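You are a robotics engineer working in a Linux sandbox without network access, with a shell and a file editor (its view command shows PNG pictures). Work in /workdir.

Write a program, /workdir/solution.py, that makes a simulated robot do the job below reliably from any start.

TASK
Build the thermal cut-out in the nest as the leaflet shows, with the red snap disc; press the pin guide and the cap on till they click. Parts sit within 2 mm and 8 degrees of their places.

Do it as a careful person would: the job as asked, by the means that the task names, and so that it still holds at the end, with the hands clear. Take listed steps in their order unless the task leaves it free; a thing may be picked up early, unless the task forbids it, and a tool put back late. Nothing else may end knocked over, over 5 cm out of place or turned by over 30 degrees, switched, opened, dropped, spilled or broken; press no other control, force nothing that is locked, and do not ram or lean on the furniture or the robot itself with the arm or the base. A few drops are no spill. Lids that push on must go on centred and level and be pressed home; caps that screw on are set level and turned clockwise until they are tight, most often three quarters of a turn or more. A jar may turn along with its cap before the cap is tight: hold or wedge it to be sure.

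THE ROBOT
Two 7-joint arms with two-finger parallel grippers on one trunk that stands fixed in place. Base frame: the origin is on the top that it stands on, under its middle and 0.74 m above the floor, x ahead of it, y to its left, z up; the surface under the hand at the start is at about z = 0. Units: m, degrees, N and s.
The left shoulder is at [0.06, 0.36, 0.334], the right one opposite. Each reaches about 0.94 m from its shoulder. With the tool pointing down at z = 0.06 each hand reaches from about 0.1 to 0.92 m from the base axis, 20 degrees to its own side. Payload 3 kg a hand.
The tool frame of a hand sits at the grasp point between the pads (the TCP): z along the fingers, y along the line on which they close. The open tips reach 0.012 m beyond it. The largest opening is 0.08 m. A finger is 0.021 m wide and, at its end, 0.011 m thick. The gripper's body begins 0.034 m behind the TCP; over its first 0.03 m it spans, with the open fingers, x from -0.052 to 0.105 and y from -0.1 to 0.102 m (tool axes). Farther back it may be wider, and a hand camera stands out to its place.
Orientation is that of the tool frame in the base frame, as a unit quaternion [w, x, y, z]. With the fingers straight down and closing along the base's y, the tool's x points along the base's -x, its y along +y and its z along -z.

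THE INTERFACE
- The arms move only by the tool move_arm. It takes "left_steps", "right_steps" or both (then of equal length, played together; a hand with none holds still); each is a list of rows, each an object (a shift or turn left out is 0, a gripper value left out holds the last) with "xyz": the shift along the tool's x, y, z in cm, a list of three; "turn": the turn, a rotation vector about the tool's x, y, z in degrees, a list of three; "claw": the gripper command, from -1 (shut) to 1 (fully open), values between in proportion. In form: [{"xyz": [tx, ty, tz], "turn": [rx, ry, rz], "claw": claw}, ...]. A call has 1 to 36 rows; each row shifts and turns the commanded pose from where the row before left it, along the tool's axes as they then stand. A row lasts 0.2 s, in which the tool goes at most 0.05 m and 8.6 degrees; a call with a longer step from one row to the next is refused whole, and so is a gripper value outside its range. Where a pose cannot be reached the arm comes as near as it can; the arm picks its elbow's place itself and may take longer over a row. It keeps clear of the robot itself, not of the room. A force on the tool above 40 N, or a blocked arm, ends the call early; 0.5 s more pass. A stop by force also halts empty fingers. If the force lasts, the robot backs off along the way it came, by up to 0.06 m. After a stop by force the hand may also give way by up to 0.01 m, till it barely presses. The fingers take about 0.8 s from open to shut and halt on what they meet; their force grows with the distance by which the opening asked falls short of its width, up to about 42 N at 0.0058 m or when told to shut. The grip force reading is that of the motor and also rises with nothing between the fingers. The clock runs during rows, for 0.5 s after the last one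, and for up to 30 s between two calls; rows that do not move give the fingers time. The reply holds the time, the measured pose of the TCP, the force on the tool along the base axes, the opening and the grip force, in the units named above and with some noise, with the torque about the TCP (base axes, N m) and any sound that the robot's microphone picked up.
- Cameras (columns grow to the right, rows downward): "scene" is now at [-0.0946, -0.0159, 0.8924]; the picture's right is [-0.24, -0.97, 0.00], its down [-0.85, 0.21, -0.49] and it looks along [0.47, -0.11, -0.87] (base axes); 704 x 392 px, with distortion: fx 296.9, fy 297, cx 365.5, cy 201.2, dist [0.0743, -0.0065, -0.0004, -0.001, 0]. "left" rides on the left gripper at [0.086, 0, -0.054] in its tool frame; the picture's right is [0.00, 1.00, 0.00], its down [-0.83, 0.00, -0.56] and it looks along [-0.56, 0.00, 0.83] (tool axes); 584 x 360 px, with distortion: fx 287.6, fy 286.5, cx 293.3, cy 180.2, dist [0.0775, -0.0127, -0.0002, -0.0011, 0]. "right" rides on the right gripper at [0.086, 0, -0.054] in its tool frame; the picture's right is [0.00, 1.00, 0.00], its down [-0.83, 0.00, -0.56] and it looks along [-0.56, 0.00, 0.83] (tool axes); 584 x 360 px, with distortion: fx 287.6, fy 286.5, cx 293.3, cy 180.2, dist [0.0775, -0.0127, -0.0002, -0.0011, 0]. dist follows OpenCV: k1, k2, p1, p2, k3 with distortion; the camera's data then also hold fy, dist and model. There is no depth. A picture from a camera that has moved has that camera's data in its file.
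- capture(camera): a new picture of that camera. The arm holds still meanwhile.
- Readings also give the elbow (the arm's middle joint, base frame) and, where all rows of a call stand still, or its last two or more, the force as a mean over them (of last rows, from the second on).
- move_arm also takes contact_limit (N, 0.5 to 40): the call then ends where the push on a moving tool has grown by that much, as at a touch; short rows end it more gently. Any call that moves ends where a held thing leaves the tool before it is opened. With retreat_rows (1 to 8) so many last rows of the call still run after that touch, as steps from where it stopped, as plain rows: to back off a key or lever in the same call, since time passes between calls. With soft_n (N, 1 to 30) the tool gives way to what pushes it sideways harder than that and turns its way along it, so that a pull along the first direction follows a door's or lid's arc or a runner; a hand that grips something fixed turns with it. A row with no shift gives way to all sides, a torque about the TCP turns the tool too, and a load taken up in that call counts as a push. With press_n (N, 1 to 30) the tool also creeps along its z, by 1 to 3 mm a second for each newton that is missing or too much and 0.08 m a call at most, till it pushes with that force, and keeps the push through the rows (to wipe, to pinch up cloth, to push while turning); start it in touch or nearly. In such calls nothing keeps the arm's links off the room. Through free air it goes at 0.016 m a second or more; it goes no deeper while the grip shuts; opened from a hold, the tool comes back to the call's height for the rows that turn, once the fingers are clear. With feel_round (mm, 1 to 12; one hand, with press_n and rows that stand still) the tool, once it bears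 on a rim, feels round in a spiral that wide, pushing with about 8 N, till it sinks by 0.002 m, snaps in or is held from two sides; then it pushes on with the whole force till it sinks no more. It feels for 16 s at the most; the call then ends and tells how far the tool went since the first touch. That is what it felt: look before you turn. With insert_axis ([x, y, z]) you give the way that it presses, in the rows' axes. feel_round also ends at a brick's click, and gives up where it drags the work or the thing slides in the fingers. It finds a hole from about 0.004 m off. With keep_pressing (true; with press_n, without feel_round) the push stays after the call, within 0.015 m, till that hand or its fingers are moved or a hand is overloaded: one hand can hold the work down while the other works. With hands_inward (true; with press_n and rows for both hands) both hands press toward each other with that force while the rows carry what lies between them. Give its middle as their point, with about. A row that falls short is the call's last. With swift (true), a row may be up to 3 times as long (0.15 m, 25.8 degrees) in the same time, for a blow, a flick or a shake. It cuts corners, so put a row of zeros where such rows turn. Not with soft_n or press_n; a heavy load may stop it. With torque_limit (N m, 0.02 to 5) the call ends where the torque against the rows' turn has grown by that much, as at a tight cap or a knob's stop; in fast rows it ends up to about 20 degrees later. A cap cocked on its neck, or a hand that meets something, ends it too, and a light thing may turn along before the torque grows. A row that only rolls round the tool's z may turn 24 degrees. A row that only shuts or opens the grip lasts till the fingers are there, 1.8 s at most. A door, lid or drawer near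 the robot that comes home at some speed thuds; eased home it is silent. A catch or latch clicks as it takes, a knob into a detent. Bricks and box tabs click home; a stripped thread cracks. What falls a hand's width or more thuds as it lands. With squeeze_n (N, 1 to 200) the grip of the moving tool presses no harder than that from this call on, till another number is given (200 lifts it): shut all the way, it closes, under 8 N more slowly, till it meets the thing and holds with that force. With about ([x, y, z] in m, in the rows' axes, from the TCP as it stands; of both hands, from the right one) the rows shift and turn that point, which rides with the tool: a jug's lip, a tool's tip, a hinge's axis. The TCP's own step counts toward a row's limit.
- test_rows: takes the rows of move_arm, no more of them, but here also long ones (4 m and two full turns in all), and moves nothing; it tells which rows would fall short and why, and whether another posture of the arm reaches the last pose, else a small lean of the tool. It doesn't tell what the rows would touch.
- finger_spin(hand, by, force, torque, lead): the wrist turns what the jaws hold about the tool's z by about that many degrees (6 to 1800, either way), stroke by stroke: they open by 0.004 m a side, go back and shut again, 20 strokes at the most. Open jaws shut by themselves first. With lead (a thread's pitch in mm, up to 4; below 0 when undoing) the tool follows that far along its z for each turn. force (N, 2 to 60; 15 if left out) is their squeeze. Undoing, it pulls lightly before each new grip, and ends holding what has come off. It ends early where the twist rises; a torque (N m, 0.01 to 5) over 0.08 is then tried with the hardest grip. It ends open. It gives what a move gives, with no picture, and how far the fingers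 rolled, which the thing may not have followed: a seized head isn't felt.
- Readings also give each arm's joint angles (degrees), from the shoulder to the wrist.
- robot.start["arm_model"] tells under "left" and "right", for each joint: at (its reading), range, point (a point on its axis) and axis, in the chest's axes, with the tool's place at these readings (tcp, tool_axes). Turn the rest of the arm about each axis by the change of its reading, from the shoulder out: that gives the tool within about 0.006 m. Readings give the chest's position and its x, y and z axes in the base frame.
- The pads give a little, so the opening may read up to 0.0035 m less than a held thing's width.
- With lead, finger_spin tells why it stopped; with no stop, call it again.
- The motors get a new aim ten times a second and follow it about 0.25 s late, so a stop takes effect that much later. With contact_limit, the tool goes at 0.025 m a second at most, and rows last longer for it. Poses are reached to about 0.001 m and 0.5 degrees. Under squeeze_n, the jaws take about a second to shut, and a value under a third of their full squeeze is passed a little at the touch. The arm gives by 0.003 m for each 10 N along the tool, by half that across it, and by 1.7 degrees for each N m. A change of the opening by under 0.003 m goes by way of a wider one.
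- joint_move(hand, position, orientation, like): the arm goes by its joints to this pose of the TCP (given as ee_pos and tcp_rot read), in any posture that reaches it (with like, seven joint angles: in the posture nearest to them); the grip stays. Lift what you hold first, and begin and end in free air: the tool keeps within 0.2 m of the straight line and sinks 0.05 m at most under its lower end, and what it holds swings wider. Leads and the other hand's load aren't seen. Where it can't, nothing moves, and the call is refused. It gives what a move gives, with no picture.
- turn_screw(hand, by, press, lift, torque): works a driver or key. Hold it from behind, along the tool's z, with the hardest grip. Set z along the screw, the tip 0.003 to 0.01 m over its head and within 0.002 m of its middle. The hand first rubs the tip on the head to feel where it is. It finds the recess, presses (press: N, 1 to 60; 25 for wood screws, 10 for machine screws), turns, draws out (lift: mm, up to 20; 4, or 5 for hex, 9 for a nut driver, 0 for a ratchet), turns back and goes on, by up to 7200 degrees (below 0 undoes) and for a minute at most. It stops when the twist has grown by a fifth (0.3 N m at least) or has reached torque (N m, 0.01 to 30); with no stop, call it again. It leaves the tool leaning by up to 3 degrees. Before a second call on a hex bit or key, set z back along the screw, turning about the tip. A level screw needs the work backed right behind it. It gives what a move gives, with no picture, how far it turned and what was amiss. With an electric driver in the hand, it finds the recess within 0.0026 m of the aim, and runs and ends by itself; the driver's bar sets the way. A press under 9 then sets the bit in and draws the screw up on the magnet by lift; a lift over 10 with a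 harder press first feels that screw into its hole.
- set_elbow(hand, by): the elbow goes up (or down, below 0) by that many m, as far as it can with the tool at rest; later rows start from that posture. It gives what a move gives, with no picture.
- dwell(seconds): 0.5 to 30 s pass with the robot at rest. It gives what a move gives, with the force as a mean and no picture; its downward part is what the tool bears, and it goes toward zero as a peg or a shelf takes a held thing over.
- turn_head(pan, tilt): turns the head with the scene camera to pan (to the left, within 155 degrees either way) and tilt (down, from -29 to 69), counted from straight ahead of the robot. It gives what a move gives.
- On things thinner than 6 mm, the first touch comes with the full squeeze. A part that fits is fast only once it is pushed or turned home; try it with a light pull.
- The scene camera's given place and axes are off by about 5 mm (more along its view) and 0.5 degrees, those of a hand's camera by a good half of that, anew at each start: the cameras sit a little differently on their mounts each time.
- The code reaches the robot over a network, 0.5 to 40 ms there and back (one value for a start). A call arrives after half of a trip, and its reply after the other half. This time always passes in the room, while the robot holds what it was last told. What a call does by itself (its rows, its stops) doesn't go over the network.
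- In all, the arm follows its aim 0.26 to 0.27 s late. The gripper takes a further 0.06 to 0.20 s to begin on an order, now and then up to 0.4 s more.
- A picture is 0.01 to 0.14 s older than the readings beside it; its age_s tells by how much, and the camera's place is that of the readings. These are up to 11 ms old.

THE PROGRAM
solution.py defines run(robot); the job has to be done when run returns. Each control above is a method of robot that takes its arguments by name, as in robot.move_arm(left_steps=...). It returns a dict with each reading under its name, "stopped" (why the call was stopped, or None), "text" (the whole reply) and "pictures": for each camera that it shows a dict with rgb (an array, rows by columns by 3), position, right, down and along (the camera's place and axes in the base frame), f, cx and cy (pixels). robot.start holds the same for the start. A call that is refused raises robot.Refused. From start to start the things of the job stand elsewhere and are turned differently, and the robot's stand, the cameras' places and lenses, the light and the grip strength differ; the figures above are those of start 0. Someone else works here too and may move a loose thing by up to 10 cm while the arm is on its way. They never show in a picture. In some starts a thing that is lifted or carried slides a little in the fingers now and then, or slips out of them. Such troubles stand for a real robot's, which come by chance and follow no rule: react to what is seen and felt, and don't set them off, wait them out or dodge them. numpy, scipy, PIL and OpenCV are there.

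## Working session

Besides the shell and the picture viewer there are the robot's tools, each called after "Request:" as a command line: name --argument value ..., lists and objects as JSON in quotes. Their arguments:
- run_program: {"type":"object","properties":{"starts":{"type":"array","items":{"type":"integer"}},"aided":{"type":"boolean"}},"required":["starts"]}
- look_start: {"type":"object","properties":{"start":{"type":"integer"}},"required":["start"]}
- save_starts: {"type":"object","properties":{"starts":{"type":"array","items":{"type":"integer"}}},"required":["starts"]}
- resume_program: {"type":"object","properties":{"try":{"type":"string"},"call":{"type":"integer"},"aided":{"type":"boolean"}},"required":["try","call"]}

Start 0 reads:
time_s: 0.0
left_ee_pos: [0.5611, 0.0843, 0.2894]
left_tcp_rot: [0.0, 0.0, 1.0, 0.0]
left_wrist_force: [0.1, -0.2, 0.4]
left_ft_torque: [-0.02, 0.01, 0.0]
left_opening: 0.0802
left_grip_force: 0.1
left_joint angles: [23.9, 6.6, 5.1, 116.8, -0.7, 56.7, 29.3]
left_elbow: [0.168, 0.3065, 0.6397]
right_ee_pos: [0.4787, -0.3432, 0.2754]
right_tcp_rot: [0.0, 0.0, 1.0, 0.0]
right_wrist_force: [-0.2, 0.4, -0.2]
right_ft_torque: [0.01, 0.0, -0.02]
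right_opening: 0.08
right_grip_force: 0.1
right_joint angles: [0.9, -18.0, 1.4, 147.0, 0.5, 51.0, 1.8]
right_elbow: [0.0388, -0.3596, 0.6598]
chest position: [0.0001, 0.0, 0.334]
chest axes: [[1.0, 0.0004, 0.0], [-0.0004, 1.0, 0.0], [0.0, 0.0, 1.0]]
head pan, tilt: [-13.7, 60.9]
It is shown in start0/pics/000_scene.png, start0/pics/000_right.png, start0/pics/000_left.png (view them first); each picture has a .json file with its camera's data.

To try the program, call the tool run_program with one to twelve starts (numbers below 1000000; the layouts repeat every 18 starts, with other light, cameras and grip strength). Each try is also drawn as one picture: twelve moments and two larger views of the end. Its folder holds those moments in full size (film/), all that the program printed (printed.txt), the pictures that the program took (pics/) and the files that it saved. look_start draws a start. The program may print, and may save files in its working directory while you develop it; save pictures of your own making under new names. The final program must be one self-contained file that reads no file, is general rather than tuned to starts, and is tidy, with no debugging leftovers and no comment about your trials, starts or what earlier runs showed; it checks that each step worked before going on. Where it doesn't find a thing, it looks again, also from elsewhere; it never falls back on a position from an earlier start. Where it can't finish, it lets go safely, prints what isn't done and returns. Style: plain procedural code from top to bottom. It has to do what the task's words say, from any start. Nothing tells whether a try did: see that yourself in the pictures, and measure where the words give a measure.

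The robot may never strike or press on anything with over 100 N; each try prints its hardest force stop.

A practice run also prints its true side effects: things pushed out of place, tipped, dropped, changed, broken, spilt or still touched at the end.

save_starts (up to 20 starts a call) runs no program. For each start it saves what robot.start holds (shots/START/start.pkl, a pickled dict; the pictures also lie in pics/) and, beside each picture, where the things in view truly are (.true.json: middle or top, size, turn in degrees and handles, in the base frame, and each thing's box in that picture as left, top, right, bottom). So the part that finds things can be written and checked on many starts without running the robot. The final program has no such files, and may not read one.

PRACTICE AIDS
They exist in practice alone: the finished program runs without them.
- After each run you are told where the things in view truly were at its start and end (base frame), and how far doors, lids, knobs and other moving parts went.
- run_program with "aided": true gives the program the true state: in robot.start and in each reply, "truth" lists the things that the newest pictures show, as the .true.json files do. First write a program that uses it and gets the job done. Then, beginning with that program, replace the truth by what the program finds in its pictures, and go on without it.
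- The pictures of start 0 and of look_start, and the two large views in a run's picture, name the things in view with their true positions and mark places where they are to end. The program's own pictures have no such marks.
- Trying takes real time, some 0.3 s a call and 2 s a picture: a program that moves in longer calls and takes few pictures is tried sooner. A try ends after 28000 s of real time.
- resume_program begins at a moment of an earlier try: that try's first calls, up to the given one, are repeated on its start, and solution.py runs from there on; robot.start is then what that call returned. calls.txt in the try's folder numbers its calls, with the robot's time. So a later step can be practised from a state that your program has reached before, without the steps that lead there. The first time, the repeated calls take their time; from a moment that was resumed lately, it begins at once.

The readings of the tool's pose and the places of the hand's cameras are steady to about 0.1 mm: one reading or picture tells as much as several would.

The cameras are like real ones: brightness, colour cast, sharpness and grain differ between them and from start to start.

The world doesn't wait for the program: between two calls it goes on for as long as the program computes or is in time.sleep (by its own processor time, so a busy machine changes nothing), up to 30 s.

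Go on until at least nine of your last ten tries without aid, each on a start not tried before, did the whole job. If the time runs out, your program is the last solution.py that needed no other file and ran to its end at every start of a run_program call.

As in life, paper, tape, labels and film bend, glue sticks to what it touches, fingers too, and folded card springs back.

```bash
cd /workdir; ls -laR . | head -50; cat start0/pics/*.json
```

```text
.:
total 16
drwxr-xr-x  4 agent agent 4096 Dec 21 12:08 .
drwxr-xr-x 22 root  root  4096 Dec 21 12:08 ..
drwxr-xr-x  2 agent agent 4096 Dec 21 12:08 pics
drwxr-xr-x  3 agent agent 4096 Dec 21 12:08 start0

./pics:
total 8
drwxr-xr-x 2 agent agent 4096 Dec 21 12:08 .
drwxr-xr-x 4 agent agent 4096 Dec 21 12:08 ..

./start0:
total 12
drwxr-xr-x 3 agent agent 4096 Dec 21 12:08 .
drwxr-xr-x 4 agent agent 4096 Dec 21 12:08 ..
drwxr-xr-x 2 agent agent 4096 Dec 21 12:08 pics

./start0/pics:
total 852
drwxr-xr-x 2 agent agent   4096 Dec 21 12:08 .
drwxr-xr-x 3 agent agent   4096 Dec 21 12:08 ..
-rw-r--r-- 1 agent agent    274 Jan  1  1970 000_left.json
-rw-r--r-- 1 agent agent 229507 Jan  1  1970 000_left.png
-rw-r--r-- 1 agent agent    272 Jan  1  1970 000_right.json
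-rw-r--r-- 1 agent agent 255909 Jan  1  1970 000_right.png
-rw-r--r-- 1 agent agent    279 Jan  1  1970 000_scene.json
-rw-r--r-- 1 agent agent 356801 Jan  1  1970 000_scene.png
{"position": [0.4749, 0.0844, 0.3431], "right": [-0.0004, 1.0, 0.0008], "down": [0.8265, -0.0001, 0.563], "along": [0.563, 0.0009, -0.8265], "f": 287.6, "cx": 293.3, "cy": 180.2, "fy": 286.5, "dist": [0.0775, -0.0127, -0.0002, -0.0011, 0], "model": "radial", "age_s": 0.024}{"position": [0.3921, -0.3435, 0.3296], "right": [-0.0007, 1.0, 0.0009], "down": [0.8266, 0.0, 0.5628], "along": [0.5628, 0.001, -0.8266], "f": 287.6, "cx": 293.3, "cy": 180.2, "fy": 286.5, "dist": [0.0775, -0.0127, -0.0002, -0.0011, 0], "model": "radial", "age_s": 0.017}{"position": [-0.0946, -0.0159, 0.8924], "right": [-0.2357, -0.9718, 0.0], "down": [-0.8493, 0.206, -0.4861], "along": [0.4724, -0.1146, -0.8739], "f": 296.9, "cx": 365.5, "cy": 201.2, "fy": 297.0, "dist": [0.0743, -0.0065, -0.0004, -0.001, 0], "model": "radial", "age_s": 0.048}
```

View /workdir/start0/pics/000_scene.png

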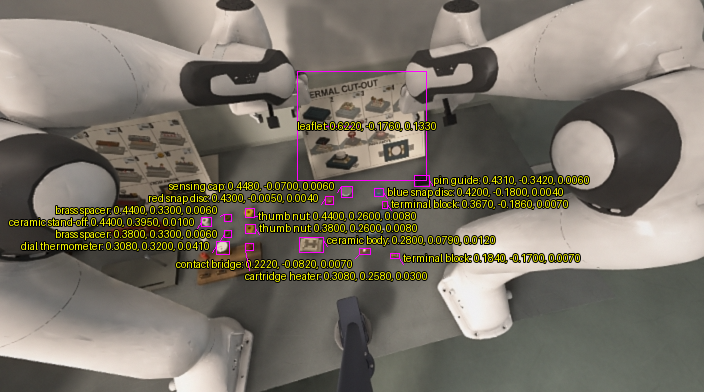

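View /workdir/start0/pics/000_right.png

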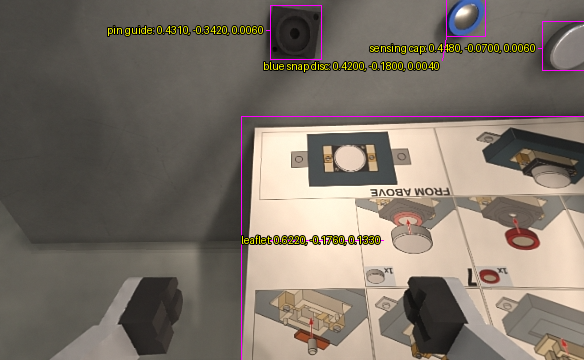

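View /workdir/start0/pics/000_left.png

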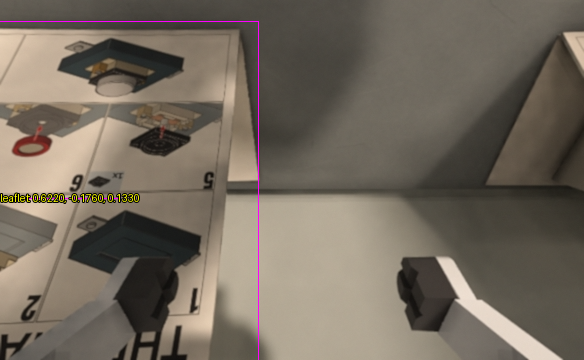

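Request:
save_starts --starts '[0,1,2,3,4,5,6,7,8,9,10,11,12,13,14,15,16,17]'

```text
shots/0: start.pkl, pics/000_scene.true.json, pics/000_right.true.json, pics/000_left.true.json
shots/1: start.pkl, pics/000_scene.true.json, pics/000_right.true.json, pics/000_left.true.json
shots/2: start.pkl, pics/000_scene.true.json, pics/000_right.true.json, pics/000_left.true.json
shots/3: start.pkl, pics/000_scene.true.json, pics/000_right.true.json, pics/000_left.true.json
shots/4: start.pkl, pics/000_scene.true.json, pics/000_right.true.json, pics/000_left.true.json
shots/5: start.pkl, pics/000_scene.true.json, pics/000_right.true.json, pics/000_left.true.json
shots/6: start.pkl, pics/000_scene.true.json, pics/000_right.true.json, pics/000_left.true.json
shots/7: start.pkl, pics/000_scene.true.json, pics/000_right.true.json, pics/000_left.true.json
shots/8: start.pkl, pics/000_scene.true.json, pics/000_right.true.json, pics/000_left.true.json
shots/9: start.pkl, pics/000_scene.true.json, pics/000_right.true.json, pics/000_left.true.json
shots/10: start.pkl, pics/000_scene.true.json, pics/000_right.true.json, pics/000_left.true.json
shots/11: start.pkl, pics/000_scene.true.json, pics/000_right.true.json, pics/000_left.true.json
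shots/12: start.pkl, pics/000_scene.true.json, pics/000_right.true.json, pics/000_left.true.json
shots/13: start.pkl, pics/000_scene.true.json, pics/000_right.true.json, pics/000_left.true.json
shots/14: start.pkl, pics/000_scene.true.json, pics/000_right.true.json, pics/000_left.true.json
shots/15: start.pkl, pics/000_scene.true.json, pics/000_right.true.json, pics/000_left.true.json
shots/16: start.pkl, pics/000_scene.true.json, pics/000_right.true.json, pics/000_left.true.json
shots/17: start.pkl, pics/000_scene.true.json, pics/000_right.true.json, pics/000_left.true.json
```

Request:
look_start --start 1

```text
time_s: 0.0
left_ee_pos: [0.5936, 0.3092, 0.2775]
left_tcp_rot: [0.0, 0.0, 1.0, 0.0]
left_wrist_force: [-0.2, 0.8, 0.2]
left_ft_torque: [0.02, 0.03, 0.0]
left_opening: 0.0802
left_grip_force: 0.1
left_joint angles: [3.5, 1.5, 2.0, 125.2, -0.1, 53.3, 5.5]
left_elbow: [0.1497, 0.3524, 0.648]
right_ee_pos: [0.5256, -0.1894, 0.3143]
right_tcp_rot: [0.0, 0.0, 1.0, 0.0]
right_wrist_force: [0.9, -0.5, -0.1]
right_ft_torque: [-0.01, -0.01, -0.01]
right_opening: 0.0802
right_grip_force: 0.2
right_joint angles: [5.9, -7.9, 13.9, 130.2, 2.2, 57.5, 18.4]
right_elbow: [0.0959, -0.3391, 0.6575]
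chest position: [-0.0001, -0.0, 0.3339]
chest axes: [[1.0, 0.0, 0.0], [0.0, 1.0, 0.0], [0.0, 0.0, 1.0]]
head pan, tilt: [-1.3, 64.1]
pictures: runs/002_start1/pics/000_scene.png, runs/002_start1/pics/000_right.png, runs/002_start1/pics/000_left.png
```

```bash
cd /workdir; ls shots/0 shots/0/pics; cat shots/0/pics/000_scene.true.json; echo; python3 -c "
import pickle
d=pickle.load(open('shots/0/start.pkl','rb'))
for k,v in d.items():
    if k=='pictures':
        for c,p in v.items(): print(c,{a:(b if a!='rgb' else b.shape) for a,b in p.items()})
    else: print(k,':',v)
"; nproc; free -g; python3 -V; pip list 2>/dev/null
```

```text
shots/0:
pics
start.pkl

shots/0/pics:
000_left.json
000_left.png
000_left.true.json
000_right.json
000_right.png
000_right.true.json
000_scene.json
000_scene.png
000_scene.true.json
{"time_s": 0.0, "things": [{"name": "ceramic body", "centre": [0.28, 0.079, 0.012], "size": [0.068, 0.04, 0.023], "yaw": -107.0, "tilt": 0, "foot_top_z": [0.0, 0.023], "box": [299, 237, 323, 252]}, {"name": "terminal block", "centre": [0.367, -0.186, 0.007], "size": [0.024, 0.012, 0.014], "yaw": 148.0, "tilt": 0, "foot_top_z": [0.0, 0.015], "box": [382, 201, 387, 208]}, {"name": "terminal block", "centre": [0.184, -0.17, 0.007], "size": [0.024, 0.012, 0.014], "yaw": -118.0, "tilt": 0, "foot_top_z": [0.0, 0.015], "box": [390, 253, 399, 258]}, {"name": "contact bridge", "centre": [0.222, -0.082, 0.007], "size": [0.032, 0.01, 0.014], "yaw": -82.0, "tilt": 0, "foot_top_z": [0.0, 0.014], "box": [359, 248, 370, 254]}, {"name": "red snap disc", "centre": [0.43, -0.005, 0.004], "size": [0.03, 0.03, 0.008], "yaw": 122.0, "tilt": 0, "foot_top_z": [0.0, 0.008], "box": [325, 196, 333, 204]}, {"name": "pin guide", "centre": [0.431, -0.342, 0.006], "size": [0.046, 0.04, 0.012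], "yaw": 84.0, "tilt": 0, "foot_top_z": [0.0, 0.013], "box": [414, 175, 429, 186]}, {"name": "sensing cap", "centre": [0.448, -0.07, 0.006], "size": [0.041, 0.041, 0.012], "yaw": 169.0, "tilt": 0, "foot_top_z": [0.0, 0.012], "box": [341, 186, 352, 197]}, {"name": "leaflet", "centre": [0.622, -0.176, 0.133], "size": [0.42, 0.193, 0.265], "yaw": -88.0, "tilt": 0, "foot_top_z": [0.0, 0.265], "box": [297, 71, 426, 180]}, {"name": "blue snap disc", "centre": [0.42, -0.18, 0.004], "size": [0.03, 0.03, 0.008], "yaw": 90.0, "tilt": 0, "foot_top_z": [0.0, 0.008], "box": [374, 188, 383, 196]}, {"name": "thumb nut", "centre": [0.44, 0.26, 0.008], "size": [0.028, 0.028, 0.016], "yaw": 90.0, "tilt": 0, "foot_top_z": [0.0, 0.016], "box": [245, 208, 254, 217]}, {"name": "thumb nut", "centre": [0.38, 0.26, 0.008], "size": [0.028, 0.028, 0.016], "yaw": 90.0, "tilt": 0, "foot_top_z": [0.0, 0.016], "box": [245, 224, 255, 233]}, {"name": "brass spacer", "centre": [0.44, 0.33, 0.006], "size": [0.018, 0.018, 0.012], "yaw": -90.0, "tilt": 0, "foot_top_z": [0.0, 0.012], "box": [224, 214, 231, 221]}, {"name": "cartridge heater", "centre": [0.308, 0.258, 0.03], "size": [0.014, 0.014, 0.05], "yaw": -90.0, "tilt": 0, "foot_top_z": [0.005, 0.055], "box": [245, 243, 253, 250]}, {"name": "dial thermometer", "centre": [0.308, 0.32, 0.041], "size": [0.034, 0.034, 0.071], "yaw": -90.0, "tilt": 0, "foot_top_z": [0.005, 0.076], "box": [216, 241, 229, 254]}, {"name": "brass spacer", "centre": [0.38, 0.33, 0.006], "size": [0.018, 0.018, 0.012], "yaw": -90.0, "tilt": 0, "foot_top_z": [0.0, 0.012], "box": [224, 230, 231, 237]}, {"name": "ceramic stand-off", "centre": [0.44, 0.395, 0.01], "size": [0.022, 0.022, 0.02], "yaw": -90.0, "tilt": 0, "foot_top_z": [0.0, 0.02], "box": [201, 217, 211, 226]}]}
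stopped : None
text : time_s: 0.0
left_ee_pos: [0.5611, 0.0843, 0.2894]
left_tcp_rot: [0.0, 0.0, 1.0, 0.0]
left_wrist_force: [0.1, -0.2, 0.4]
left_ft_torque: [-0.02, 0.01, 0.0]
left_opening: 0.0802
left_grip_force: 0.1
left_joint angles: [23.9, 6.6, 5.1, 116.8, -0.7, 56.7, 29.3]
left_elbow: [0.168, 0.3065, 0.6397]
right_ee_pos: [0.4787, -0.3432, 0.2754]
right_tcp_rot: [0.0, 0.0, 1.0, 0.0]
right_wrist_force: [-0.2, 0.4, -0.2]
right_ft_torque: [0.01, 0.0, -0.02]
right_opening: 0.08
right_grip_force: 0.1
right_joint angles: [0.9, -18.0, 1.4, 147.0, 0.5, 51.0, 1.8]
right_elbow: [0.0388, -0.3596, 0.6598]
chest position: [0.0001, 0.0, 0.334]
chest axes: [[1.0, 0.0004, 0.0], [-0.0004, 1.0, 0.0], [0.0, 0.0, 1.0]]
head pan, tilt: [-13.7, 60.9]
time_s : 0.0
left_ee_pos : [0.5611, 0.0843, 0.2894]
left_tcp_rot : [0.0, 0.0, 1.0, 0.0]
left_wrist_force : [0.1, -0.2, 0.4]
left_ft_torque : [-0.02, 0.01, 0.0]
left_opening : 0.0802
left_grip_force : 0.1
left_joint angles : [23.9, 6.6, 5.1, 116.8, -0.7, 56.7, 29.3]
left_elbow : [0.168, 0.3065, 0.6397]
right_ee_pos : [0.4787, -0.3432, 0.2754]
right_tcp_rot : [0.0, 0.0, 1.0, 0.0]
right_wrist_force : [-0.2, 0.4, -0.2]
right_ft_torque : [0.01, 0.0, -0.02]
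right_opening : 0.08
right_grip_force : 0.1
right_joint angles : [0.9, -18.0, 1.4, 147.0, 0.5, 51.0, 1.8]
right_elbow : [0.0388, -0.3596, 0.6598]
chest position : [0.0001, 0.0, 0.334]
chest axes : [[1.0, 0.0004, 0.0], [-0.0004, 1.0, 0.0], [0.0, 0.0, 1.0]]
head pan, tilt : [-13.7, 60.9]
scene {'position': array([-0.0946, -0.0159,  0.8924]), 'right': array([-0.2357, -0.9718,  0.    ]), 'down': array([-0.8493,  0.206 , -0.4861]), 'along': array([ 0.4724, -0.1146, -0.8739]), 'f': 296.9, 'cx': 365.5, 'cy': 201.2, 'fy': 297.0, 'dist': array([ 0.0743, -0.0065, -0.0004, -0.001 ,  0.    ]), 'model': 'radial', 'age_s': 0.048, 'rgb': (392, 704, 3)}
right {'position': array([ 0.3921, -0.3435,  0.3296]), 'right': array([-7.e-04,  1.e+00,  9.e-04]), 'down': array([0.8266, 0.    , 0.5628]), 'along': array([ 0.5628,  0.001 , -0.8266]), 'f': 287.6, 'cx': 293.3, 'cy': 180.2, 'fy': 286.5, 'dist': array([ 0.0775, -0.0127, -0.0002, -0.0011,  0.    ]), 'model': 'radial', 'age_s': 0.017, 'rgb': (360, 584, 3)}
left {'position': array([0.4749, 0.0844, 0.3431]), 'right': array([-4.e-04,  1.e+00,  8.e-04]), 'down': array([ 8.265e-01, -1.000e-04,  5.630e-01]), 'along': array([ 0.563 ,  0.0009, -0.8265]), 'f': 287.6, 'cx': 293.3, 'cy': 180.2, 'fy': 286.5, 'dist': array([ 0.0775, -0.0127, -0.0002, -0.0011,  0.    ]), 'model': 'radial', 'age_s': 0.024, 'rgb': (360, 584, 3)}
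arm_model : {'left': {'at': [23.88, 6.56, 5.09, 116.81, -0.69, 56.66, 29.35], 'range': [[-164.0, 164.0], [-99.0, 99.0], [-164.0, 164.0], [6.0, 174.0], [-164.0, 164.0], [-33.0, 179.0], [-209.0, 119.0]], 'point': [[0.06, 0.36, 0.0], [0.06, 0.36, 0.0], [0.093, 0.3454, 0.314], [0.1647, 0.3056, 0.3046], [0.4844, 0.1272, 0.1625], [0.4844, 0.1272, 0.1625], [0.5611, 0.0841, 0.0554]], 'axis': [[0.0, 0.0, -1.0], [0.4049, 0.9144, 0.0], [-0.1044, 0.0462, -0.9935], [0.4839, 0.8751, -0.0101], [-0.7284, 0.4092, 0.5496], [0.4898, 0.8719, 0.0], [0.0001, 0.0, 1.0]], 'slides': [False, False, False, False, False, False, False], 'tcp': [0.5611, 0.0841, -0.0446], 'tool_axes': [[-1.0, -0.0004, 0.0001], [-0.0004, 1.0, 0.0], [-0.0001, 0.0, -1.0]]}, 'right': {'at': [0.89, -18.03, 1.36, 147.03, 0.54, 51.0, 1.83], 'range': [[-164.0, 164.0], [-99.0, 99.0], [-164.0, 164.0], [6.0, 174.0], [-164.0, 164.0], [-33.0, 179.0], [-209.0, 119.0]], 'point': [[0.06, -0.36, 0.0], [0.06, -0.36, 0.0], [-0.0378, -0.3615, 0.3005], [0.0406, -0.3583, 0.326], [0.3907, -0.3463, 0.1485], [0.3907, -0.3463, 0.1485], [0.4787, -0.3434, 0.0415]], 'axis': [[0.0, 0.0, 1.0], [-0.0156, 0.9999, 0.0], [-0.3095, -0.0048, 0.9509], [-0.0382, 0.9992, -0.0073], [0.7767, 0.025, -0.6294], [-0.0322, 0.9995, 0.0], [-0.0001, 0.0, -1.0]], 'slides': [False, False, False, False, False, False, False], 'tcp': [0.4786, -0.3434, -0.0585], 'tool_axes': [[-1.0, -0.0004, 0.0001], [-0.0004, 1.0, 0.0], [-0.0001, 0.0, -1.0]]}}
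2
               total        used        free      shared  buff/cache   available
Mem:               3           0           3           0           0           3
Swap:              0           0           0
Python 3.13.15
```

View /workdir/runs/002_start1/pics/000_scene.png

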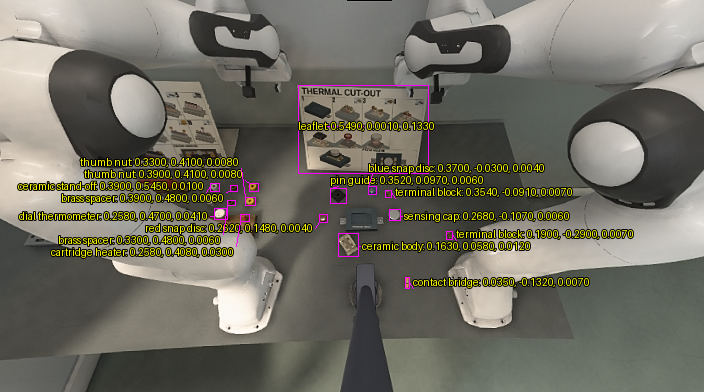

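```bash
cd /workdir; cat > ov.py <<'E'
import json,pickle,numpy as np,cv2
names=['ceramic body','terminal block','contact bridge','red snap disc','blue snap disc','pin guide','sensing cap','leaflet']
ims=[]
allnames=set()
for s in range(18):
    d=pickle.load(open(f'shots/{s}/start.pkl','rb'))
    t=json.load(open(f'shots/{s}/pics/000_scene.true.json'))['things']
    print(s,'head',d['head pan, tilt'],'cam',d['pictures']['scene']['position'],d['pictures']['scene']['rgb'].shape,d['pictures']['scene']['f'],d['pictures']['left']['rgb'].shape,d['pictures']['left']['f'],d['pictures']['right']['f'],'chest',d['chest position'], d['left_ee_pos'],d['right_ee_pos'])
    for x in t:
        allnames.add(x['name'])
        if x['name'] in names: print('   ',x['name'],x['centre'],x['size'],x['yaw'],x['tilt'])
    ims.append(cv2.resize(d['pictures']['scene']['rgb'],(704,392))[:,:,::-1])
print(allnames)
for k in range(3):
    cv2.imwrite(f'ov{k}.png',np.vstack([np.hstack(ims[k*6+2*r:k*6+2*r+2]) for r in range(3)]))
E
python3 ov.py
```

```text
0 head [-13.7, 60.9] cam [-0.0946 -0.0159  0.8924] (392, 704, 3) 296.9 (360, 584, 3) 287.6 287.6 chest [0.0001, 0.0, 0.334] [0.5611, 0.0843, 0.2894] [0.4787, -0.3432, 0.2754]
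    ceramic body [0.28, 0.079, 0.012] [0.068, 0.04, 0.023] -107.0 0
    terminal block [0.367, -0.186, 0.007] [0.024, 0.012, 0.014] 148.0 0
    terminal block [0.184, -0.17, 0.007] [0.024, 0.012, 0.014] -118.0 0
    contact bridge [0.222, -0.082, 0.007] [0.032, 0.01, 0.014] -82.0 0
    red snap disc [0.43, -0.005, 0.004] [0.03, 0.03, 0.008] 122.0 0
    pin guide [0.431, -0.342, 0.006] [0.046, 0.04, 0.012] 84.0 0
    sensing cap [0.448, -0.07, 0.006] [0.041, 0.041, 0.012] 169.0 0
    leaflet [0.622, -0.176, 0.133] [0.42, 0.193, 0.265] -88.0 0
    blue snap disc [0.42, -0.18, 0.004] [0.03, 0.03, 0.008] 90.0 0
1 head [-1.3, 64.1] cam [-0.0967 -0.0014  0.8887] (392, 704, 3) 266.8 (360, 584, 3) 287.6 287.6 chest [-0.0001, -0.0, 0.3339] [0.5936, 0.3092, 0.2775] [0.5256, -0.1894, 0.3143]
    ceramic body [0.163, 0.058, 0.012] [0.068, 0.04, 0.023] 32.0 0
    terminal block [0.19, -0.29, 0.007] [0.024, 0.012, 0.014] 15.0 0
    terminal block [0.354, -0.091, 0.007] [0.024, 0.012, 0.014] 28.0 0
    contact bridge [0.035, -0.132, 0.007] [0.032, 0.01, 0.014] 171.0 0
    red snap disc [0.262, 0.148, 0.004] [0.03, 0.03, 0.008] -115.0 0
    pin guide [0.352, 0.097, 0.006] [0.046, 0.04, 0.012] 46.0 0
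    sensing cap [0.268, -0.107, 0.006] [0.041, 0.041, 0.012] -77.0 0
    leaflet [0.549, 0.001, 0.133] [0.42, 0.193, 0.265] -94.0 0
    blue snap disc [0.37, -0.03, 0.004] [0.03, 0.03, 0.008] 90.0 0
2 head [-5.1, 66.4] cam [-0.0998 -0.0054  0.8863] (392, 704, 3) 321.3 (360, 584, 3) 287.6 287.6 chest [-0.0, -0.0, 0.3339] [0.6232, 0.251, 0.2845] [0.5188, -0.1704, 0.3469]
    ceramic body [0.164, 0.045, 0.012] [0.068, 0.04, 0.023] 0.0 0
    terminal block [0.348, -0.129, 0.007] [0.024, 0.012, 0.014] 21.0 0
    terminal block [0.419, -0.055, 0.007] [0.024, 0.012, 0.014] -55.0 0
    contact bridge [0.455, -0.112, 0.007] [0.032, 0.01, 0.014] -20.0 0
    red snap disc [0.346, 0.174, 0.004] [0.03, 0.03, 0.008] 21.0 0
    pin guide [0.178, 0.127, 0.006] [0.046, 0.04, 0.012] -85.0 0
    sensing cap [0.415, -0.167, 0.006] [0.041, 0.041, 0.012] -8.0 0
    leaflet [0.62, 0.094, 0.133] [0.42, 0.193, 0.265] -91.0 0
    blue snap disc [0.42, 0.02, 0.004] [0.03, 0.03, 0.008] 90.0 0
3 head [11.7, 68.6] cam [-0.1037  0.0116  0.8841] (392, 704, 3) 304.5 (360, 584, 3) 287.6 287.6 chest [-0.0001, -0.0, 0.3341] [0.4699, 0.2836, 0.3113] [0.5677, -0.1598, 0.2966]
    ceramic body [0.273, 0.215, 0.012] [0.068, 0.04, 0.023] 73.0 0
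    terminal block [0.259, -0.253, 0.007] [0.024, 0.012, 0.014] 21.0 0
    terminal block [0.356, -0.186, 0.007] [0.024, 0.012, 0.014] -3.0 0
    contact bridge [0.139, 0.024, 0.007] [0.032, 0.01, 0.014] 7.0 0
    red snap disc [0.204, 0.058, 0.004] [0.03, 0.03, 0.008] -144.0 0
    pin guide [0.241, -0.028, 0.006] [0.046, 0.04, 0.012] 133.0 0
    sensing cap [0.376, -0.073, 0.006] [0.041, 0.041, 0.012] 37.0 0
    leaflet [0.589, 0.025, 0.133] [0.42, 0.193, 0.265] -91.0 0
    blue snap disc [0.42, 0.02, 0.004] [0.03, 0.03, 0.008] 90.0 0
4 head [-5.4, 67.5] cam [-0.1013 -0.0056  0.8852] (392, 704, 3) 299.9 (360, 584, 3) 287.6 287.6 chest [0.0001, -0.0, 0.334] [0.613, 0.1475, 0.3333] [0.5235, -0.4026, 0.3346]
    ceramic body [0.182, 0.261, 0.012] [0.068, 0.04, 0.023] -23.0 0
    terminal block [0.43, 0.05, 0.007] [0.024, 0.012, 0.014] 126.0 0
    terminal block [0.231, -0.231, 0.007] [0.024, 0.012, 0.014] -28.0 0
    contact bridge [0.164, -0.192, 0.007] [0.032, 0.01, 0.014] 74.0 0
    red snap disc [0.227, -0.17, 0.004] [0.03, 0.03, 0.008] -132.0 0
    pin guide [0.155, -0.078, 0.006] [0.046, 0.04, 0.012] 148.0 0
    sensing cap [0.366, -0.122, 0.006] [0.041, 0.041, 0.012] -152.0 0
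    leaflet [0.572, -0.008, 0.133] [0.42, 0.193, 0.265] -93.0 0
    blue snap disc [0.37, -0.03, 0.004] [0.03, 0.03, 0.008] 90.0 0
5 head [11.2, 69.9] cam [-0.1054  0.0109  0.8824] (392, 704, 3) 273.8 (360, 584, 3) 287.6 287.6 chest [0.0001, -0.0, 0.3341] [0.5735, 0.3176, 0.3467] [0.5366, -0.2807, 0.3301]
    ceramic body [0.284, 0.243, 0.012] [0.068, 0.04, 0.023] 154.0 0
    terminal block [0.317, -0.06, 0.007] [0.024, 0.012, 0.014] 34.0 0
    terminal block [0.383, -0.166, 0.007] [0.024, 0.012, 0.014] 153.0 0
    contact bridge [0.267, 0.125, 0.007] [0.032, 0.01, 0.014] -108.0 0
    red snap disc [0.181, 0.059, 0.004] [0.03, 0.03, 0.008] -180.0 0
    pin guide [0.104, -0.055, 0.006] [0.046, 0.04, 0.012] 17.0 0
    sensing cap [0.268, -0.131, 0.006] [0.041, 0.041, 0.012] -44.0 0
    leaflet [0.555, 0.083, 0.133] [0.42, 0.193, 0.265] -88.0 0
    blue snap disc [0.37, -0.03, 0.004] [0.03, 0.03, 0.008] 90.0 0
6 head [-11.7, 66.1] cam [-0.1004 -0.0124  0.8866] (392, 704, 3) 257.2 (360, 584, 3) 287.6 287.6 chest [0.0001, -0.0001, 0.3339] [0.5879, 0.0884, 0.3472] [0.5448, -0.3626, 0.3328]
    ceramic body [0.222, 0.144, 0.012] [0.068, 0.04, 0.023] -29.0 0
    terminal block [0.345, 0.041, 0.007] [0.024, 0.012, 0.014] -150.0 0
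    terminal block [0.231, -0.199, 0.007] [0.024, 0.012, 0.014] -44.0 0
    contact bridge [0.287, -0.289, 0.007] [0.032, 0.01, 0.014] -121.0 0
    red snap disc [0.419, -0.148, 0.004] [0.03, 0.03, 0.008] 4.0 0
    pin guide [0.209, -0.071, 0.006] [0.046, 0.04, 0.012] 165.0 0
    sensing cap [0.191, -0.145, 0.006] [0.041, 0.041, 0.012] -95.0 0
    leaflet [0.564, 0.024, 0.133] [0.42, 0.193, 0.265] -89.0 0
    blue snap disc [0.42, -0.08, 0.004] [0.03, 0.03, 0.008] 90.0 0
7 head [33.6, 63.7] cam [-0.1069  0.0354  0.8892] (392, 704, 3) 272.3 (360, 584, 3) 287.6 287.6 chest [0.0001, -0.0, 0.334] [0.5473, 0.2831, 0.2645] [0.5806, -0.2364, 0.3197]
    ceramic body [0.198, 0.177, 0.012] [0.068, 0.04, 0.023] 178.0 0
    terminal block [0.443, 0.142, 0.007] [0.024, 0.012, 0.014] 159.0 0
    terminal block [0.465, -0.154, 0.007] [0.024, 0.012, 0.014] -118.0 0
    contact bridge [0.407, 0.244, 0.007] [0.032, 0.01, 0.014] 29.0 0
    red snap disc [0.203, 0.052, 0.004] [0.03, 0.03, 0.008] -29.0 0
    pin guide [0.445, -0.07, 0.006] [0.046, 0.04, 0.012] -57.0 0
    sensing cap [0.365, -0.08, 0.006] [0.041, 0.041, 0.012] 18.0 0
    leaflet [0.634, -0.025, 0.133] [0.42, 0.193, 0.265] -90.0 0
    blue snap disc [0.42, 0.02, 0.004] [0.03, 0.03, 0.008] 90.0 0
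8 head [7.3, 65.3] cam [-0.0987  0.0079  0.8874] (392, 704, 3) 324.2 (360, 584, 3) 287.6 287.6 chest [-0.0001, -0.0001, 0.3339] [0.5085, 0.2338, 0.3123] [0.5732, -0.3601, 0.2408]
    ceramic body [0.067, 0.121, 0.012] [0.068, 0.04, 0.023] -4.0 0
    terminal block [0.069, -0.244, 0.007] [0.024, 0.012, 0.014] -82.0 0
    terminal block [0.318, -0.263, 0.007] [0.024, 0.012, 0.014] 98.0 0
    contact bridge [0.269, -0.083, 0.007] [0.032, 0.01, 0.014] -173.0 0
    red snap disc [0.346, 0.045, 0.004] [0.03, 0.03, 0.008] 153.0 0
    pin guide [0.096, -0.099, 0.006] [0.046, 0.04, 0.012] 28.0 0
    sensing cap [0.176, 0.121, 0.006] [0.041, 0.041, 0.012] 13.0 0
    leaflet [0.502, 0.009, 0.133] [0.42, 0.193, 0.265] -88.0 0
    blue snap disc [0.32, -0.03, 0.004] [0.03, 0.03, 0.008] 90.0 0
9 head [-8.6, 58.0] cam [-0.09   -0.0105  0.8959] (392, 704, 3) 251.6 (360, 584, 3) 287.6 287.6 chest [-0.0002, 0.0002, 0.3338] [0.6155, 0.2061, 0.2427] [0.5632, -0.3099, 0.2864]
    ceramic body [0.347, 0.204, 0.012] [0.068, 0.04, 0.023] 96.0 0
    terminal block [0.319, 0.088, 0.007] [0.024, 0.012, 0.014] -97.0 0
    terminal block [0.245, 0.008, 0.007] [0.024, 0.012, 0.014] -139.0 0
    contact bridge [0.372, -0.002, 0.007] [0.032, 0.01, 0.014] 12.0 0
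    red snap disc [0.206, -0.087, 0.004] [0.03, 0.03, 0.008] -11.0 0
    pin guide [0.472, 0.009, 0.006] [0.046, 0.04, 0.012] 147.0 0
    sensing cap [0.281, -0.184, 0.006] [0.041, 0.041, 0.012] 60.0 0
    leaflet [0.622, -0.062, 0.133] [0.42, 0.193, 0.265] -91.0 0
    blue snap disc [0.42, -0.08, 0.004] [0.03, 0.03, 0.008] 90.0 0
10 head [-3.4, 62.4] cam [-0.0946 -0.0039  0.8906] (392, 704, 3) 236.7 (360, 584, 3) 287.6 287.6 chest [0.0001, -0.0001, 0.3342] [0.5332, 0.1297, 0.3393] [0.5737, -0.3759, 0.3312]
    ceramic body [0.302, 0.176, 0.012] [0.068, 0.04, 0.023] -90.0 0
    terminal block [0.327, -0.091, 0.007] [0.024, 0.012, 0.014] 77.0 0
    terminal block [0.155, -0.127, 0.007] [0.024, 0.012, 0.014] 5.0 0
    contact bridge [0.212, -0.317, 0.007] [0.032, 0.01, 0.014] 174.0 0
    red snap disc [0.18, -0.016, 0.004] [0.03, 0.03, 0.008] -112.0 0
    pin guide [0.186, -0.189, 0.006] [0.046, 0.04, 0.012] 3.0 0
    sensing cap [0.333, -0.19, 0.006] [0.041, 0.041, 0.012] 105.0 0
    leaflet [0.533, -0.168, 0.133] [0.42, 0.193, 0.265] -89.0 0
11 head [9.4, 58.1] cam [-0.0902  0.0115  0.8958] (392, 704, 3) 248.9 (360, 584, 3) 287.6 287.6 chest [-0.0, -0.0001, 0.3342] [0.6174, 0.309, 0.2838] [0.5844, -0.1677, 0.3137]
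    ceramic body [0.253, 0.257, 0.012] [0.068, 0.04, 0.023] -92.0 0
    terminal block [0.23, -0.097, 0.007] [0.024, 0.012, 0.014] -17.0 0
    terminal block [0.311, -0.028, 0.007] [0.024, 0.012, 0.014] 61.0 0
    contact bridge [0.352, 0.378, 0.007] [0.032, 0.01, 0.014] -76.0 0
    red snap disc [0.194, -0.031, 0.004] [0.03, 0.03, 0.008] -12.0 0
    pin guide [0.332, 0.192, 0.006] [0.046, 0.04, 0.012] -51.0 0
    sensing cap [0.243, -0.189, 0.006] [0.041, 0.041, 0.012] 78.0 0
    leaflet [0.584, 0.118, 0.133] [0.42, 0.193, 0.265] -90.0 0
    blue snap disc [0.37, 0.07, 0.004] [0.03, 0.03, 0.008] 90.0 0
12 head [-8.2, 63.4] cam [-0.0964 -0.0091  0.8895] (392, 704, 3) 230.3 (360, 584, 3) 287.6 287.6 chest [0.0, -0.0001, 0.3339] [0.558, 0.1407, 0.3265] [0.5602, -0.3359, 0.2746]
    ceramic body [0.256, 0.208, 0.012] [0.068, 0.04, 0.023] 7.0 0
    contact bridge [0.25, -0.159, 0.007] [0.032, 0.01, 0.014] 172.0 0
    red snap disc [0.185, 0.014, 0.004] [0.03, 0.03, 0.008] -177.0 0
    pin guide [0.377, 0.102, 0.006] [0.046, 0.04, 0.012] 100.0 0
    sensing cap [0.509, -0.203, 0.006] [0.041, 0.041, 0.012] 32.0 0
    leaflet [0.607, 0.063, 0.133] [0.42, 0.193, 0.265] -91.0 0
    blue snap disc [0.42, -0.08, 0.004] [0.03, 0.03, 0.008] 90.0 0
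13 head [10.6, 63.6] cam [-0.097   0.0118  0.8894] (392, 704, 3) 295.1 (360, 584, 3) 287.6 287.6 chest [-0.0001, 0.0001, 0.3339] [0.5673, 0.1301, 0.2479] [0.5413, -0.4415, 0.2489]
    ceramic body [0.116, 0.17, 0.012] [0.068, 0.04, 0.023] 133.0 0
    terminal block [0.378, -0.085, 0.007] [0.024, 0.012, 0.014] -126.0 0
    terminal block [0.341, -0.313, 0.007] [0.024, 0.012, 0.014] -88.0 0
    contact bridge [0.431, -0.15, 0.007] [0.032, 0.01, 0.014] 54.0 0
    red snap disc [0.175, -0.123, 0.004] [0.03, 0.03, 0.008] 86.0 0
    pin guide [0.435, 0.077, 0.006] [0.046, 0.04, 0.012] 75.0 0
    sensing cap [0.419, -0.004, 0.006] [0.041, 0.041, 0.012] -96.0 0
    leaflet [0.625, 0.055, 0.133] [0.42, 0.193, 0.265] -88.0 0
    blue snap disc [0.42, -0.08, 0.004] [0.03, 0.03, 0.008] 90.0 0
14 head [2.7, 67.2] cam [-0.1008  0.0028  0.8854] (392, 704, 3) 282.3 (360, 584, 3) 287.6 287.6 chest [-0.0001, -0.0001, 0.3339] [0.5249, 0.2413, 0.3323] [0.597, -0.1753, 0.276]
    ceramic body [0.311, 0.241, 0.012] [0.068, 0.04, 0.023] 0.0 0
    terminal block [0.19, -0.02, 0.007] [0.024, 0.012, 0.014] 121.0 0
    terminal block [0.13, -0.052, 0.007] [0.024, 0.012, 0.014] -14.0 0
    contact bridge [0.339, -0.047, 0.007] [0.032, 0.01, 0.014] 7.0 0
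    red snap disc [0.43, -0.038, 0.004] [0.03, 0.03, 0.008] 82.0 0
    pin guide [0.122, 0.061, 0.006] [0.046, 0.04, 0.012] -151.0 0
    sensing cap [0.205, -0.131, 0.006] [0.041, 0.041, 0.012] -173.0 0
    leaflet [0.583, 0.122, 0.133] [0.42, 0.193, 0.265] -90.0 0
    blue snap disc [0.37, 0.02, 0.004] [0.03, 0.03, 0.008] 90.0 0
15 head [17.0, 65.3] cam [-0.1009  0.0182  0.8875] (392, 704, 3) 248.1 (360, 584, 3) 287.6 287.6 chest [-0.0001, -0.0002, 0.334] [0.5276, 0.416, 0.2687] [0.6354, -0.1408, 0.3425]
    ceramic body [0.282, 0.283, 0.012] [0.068, 0.04, 0.023] -37.0 0
    terminal block [0.279, -0.012, 0.007] [0.024, 0.012, 0.014] 152.0 0
    terminal block [0.217, -0.05, 0.007] [0.024, 0.012, 0.014] -36.0 0
    red snap disc [0.195, 0.099, 0.004] [0.03, 0.03, 0.008] -111.0 0
    pin guide [0.479, 0.082, 0.006] [0.046, 0.04, 0.012] -179.0 0
    sensing cap [0.415, -0.172, 0.006] [0.041, 0.041, 0.012] -42.0 0
    leaflet [0.626, 0.049, 0.133] [0.42, 0.193, 0.265] -92.0 0
16 head [16.8, 60.0] cam [-0.0945  0.0197  0.8935] (392, 704, 3) 302.3 (360, 584, 3) 287.6 287.6 chest [0.0001, -0.0002, 0.3341] [0.4411, 0.2908, 0.3464] [0.5878, -0.0876, 0.3331]
    ceramic body [0.361, 0.033, 0.012] [0.068, 0.04, 0.023] -138.0 0
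    terminal block [0.089, 0.108, 0.007] [0.024, 0.012, 0.014] 57.0 0
    terminal block [0.312, -0.081, 0.007] [0.024, 0.012, 0.014] 38.0 0
    contact bridge [0.196, 0.306, 0.007] [0.032, 0.01, 0.014] 142.0 0
    red snap disc [0.335, 0.239, 0.004] [0.03, 0.03, 0.008] 180.0 0
    pin guide [0.16, 0.152, 0.006] [0.046, 0.04, 0.012] 94.0 0
    sensing cap [0.193, -0.024, 0.006] [0.041, 0.041, 0.012] 95.0 0
    leaflet [0.541, 0.157, 0.133] [0.42, 0.193, 0.265] -94.0 0
    blue snap disc [0.37, 0.12, 0.004] [0.03, 0.03, 0.008] 90.0 0
17 head [1.4, 65.7] cam [-0.0988  0.0015  0.887 ] (392, 704, 3) 316.3 (360, 584, 3) 287.6 287.6 chest [-0.0, 0.0, 0.334] [0.487, 0.2761, 0.2658] [0.6267, -0.21, 0.2598]
    ceramic body [0.422, 0.126, 0.012] [0.068, 0.04, 0.023] -84.0 0
    terminal block [0.162, -0.121, 0.007] [0.024, 0.012, 0.014] 52.0 0
    terminal block [0.217, 0.121, 0.007] [0.024, 0.012, 0.014] -15.0 0
    contact bridge [0.192, 0.179, 0.007] [0.032, 0.01, 0.014] 5.0 0
    red snap disc [0.19, -0.012, 0.004] [0.03, 0.03, 0.008] -174.0 0
    pin guide [0.286, -0.067, 0.006] [0.046, 0.04, 0.012] -36.0 0
    sensing cap [0.439, -0.141, 0.006] [0.041, 0.041, 0.012] -135.0 0
    leaflet [0.59, 0.143, 0.133] [0.42, 0.193, 0.265] -98.0 0
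    blue snap disc [0.42, 0.02, 0.004] [0.03, 0.03, 0.008] 90.0 0
{'dial thermometer', 'pin guide', 'sample switch', 'blue snap disc', 'thumb nut', 'cartridge heater', 'terminal block', 'brass spacer', 'red snap disc', 'contact bridge', 'sensing cap', 'ceramic body', 'leaflet', 'ceramic stand-off'}
```

View /workdir/ov0.png

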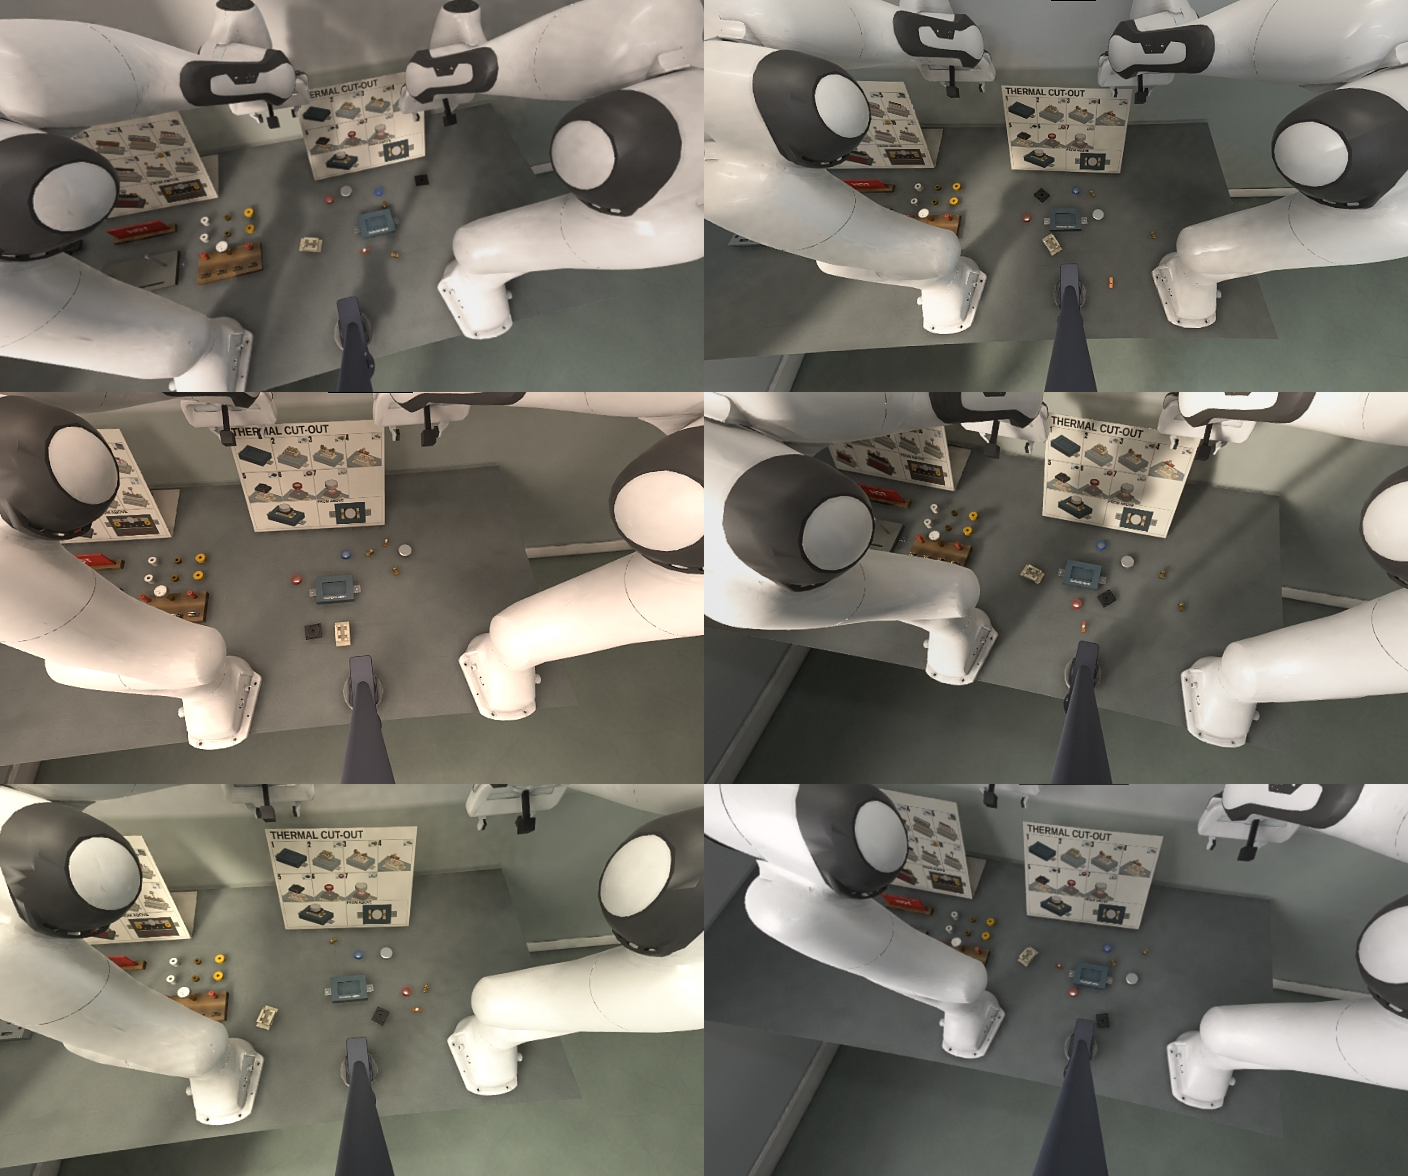

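```bash
mkdir -p /workdir/dev; cd /workdir; cat > dev/base.py <<'E'
import numpy as np, cv2, pickle
from scipy.spatial.transform import Rotation as Rot
np.set_printoptions(precision=4,suppress=True,linewidth=160)
S={}
def q2R(q): return Rot.from_quat([q[1],q[2],q[3],q[0]]).as_matrix()
def R2q(R):
    q=Rot.from_matrix(R).as_quat(); return [float(q[3]),float(q[0]),float(q[1]),float(q[2])]
def pose(h,r=None):
    r=r or S['last']
    return np.array(r[h+'_ee_pos'],float),q2R(r[h+'_tcp_rot'])
DOWN=np.diag([-1.,1,-1])
def Rz(a): return Rot.from_euler('z',a,degrees=True).as_matrix()
def Ry(a): return Rot.from_euler('y',a,degrees=True).as_matrix()
def Rx(a): return Rot.from_euler('x',a,degrees=True).as_matrix()
def rows_to(p0,R0,p1,R1,step=0.04,ang=8.0,claw=None):
    rv=Rot.from_matrix(R0.T@R1).as_rotvec()
    n=max(1,int(np.ceil(max(np.linalg.norm(p1-p0)/step,np.degrees(np.linalg.norm(rv))/ang))))
    rows=[];R=R0
    for i in range(n):
        row={'xyz':[float(v) for v in R.T@(p1-p0)/n*100],'turn':[float(v) for v in np.degrees(rv)/n]}
        if claw is not None: row['claw']=claw
        rows.append(row); R=R@Rot.from_rotvec(rv/n).as_matrix()
    return rows
def call(fn,**k):
    r=getattr(S['robot'],fn)(**k)
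    if 'left_ee_pos' in r: S['last']=r
    return r
def goto(h,p,R,step=0.04,claw=None,**k):
    p=np.array(p,float)
    p0,R0=pose(h)
    rows=rows_to(p0,R0,p,R,step,claw=claw)
    for i in range(0,len(rows),36):
        r=call('move_arm',**{h+'_steps':rows[i:i+36]},**k)
    p1,R1=pose(h)
    print('goto',h,p,'err mm',(p1-p)*1000,'deg',np.degrees(Rot.from_matrix(R1@R.T).as_rotvec()),'stop',r['stopped'],'t',r['time_s'],'q',r[h+'_joint angles'])
    return r
def snap(h,name=None):
    r=call('capture',camera=h)
    pic=r['pictures'][h]
    if name:
        pic=dict(pic); 
        if h!='scene': pic['tcp'],pic['R']=pose(h)
        pic['truth']=r.get('truth')
        pickle.dump(pic,open(name+'.pkl','wb'))
    return pic
def init(robot):
    S['robot']=robot;S['last']=robot.start
CAM=np.array([0.086,0,-0.054])
E
cat > dev/e1.py <<'E'
def run(robot):
    init(robot)
    h='right'
    print(robot.start['truth'])
    n=np.array([-0.94,0,0.342]); R=Ry(-35)@DOWN
    r=goto(h,[0.38,-0.15,0.33],DOWN)
    print(r['text']); print(r.keys(), r['pictures'].keys())
    goto('left',[0.45,0.4,0.35],DOWN)
    for z,ys in ((0.19,(-0.14,-0.045,0.045,0.14)),(0.125,(0.14,0.045,-0.045,-0.14)),(0.07,(-0.1,0.1))):
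        for y in ys:
            c=np.array([0.4525+z*0.364,y,z])+n*0.17
            goto(h,c-R@CAM,R)
            r=call('capture',camera=h)
    print(r['text'])
E
cat dev/base.py dev/e1.py > solution.py
```

```text
(no output)
```

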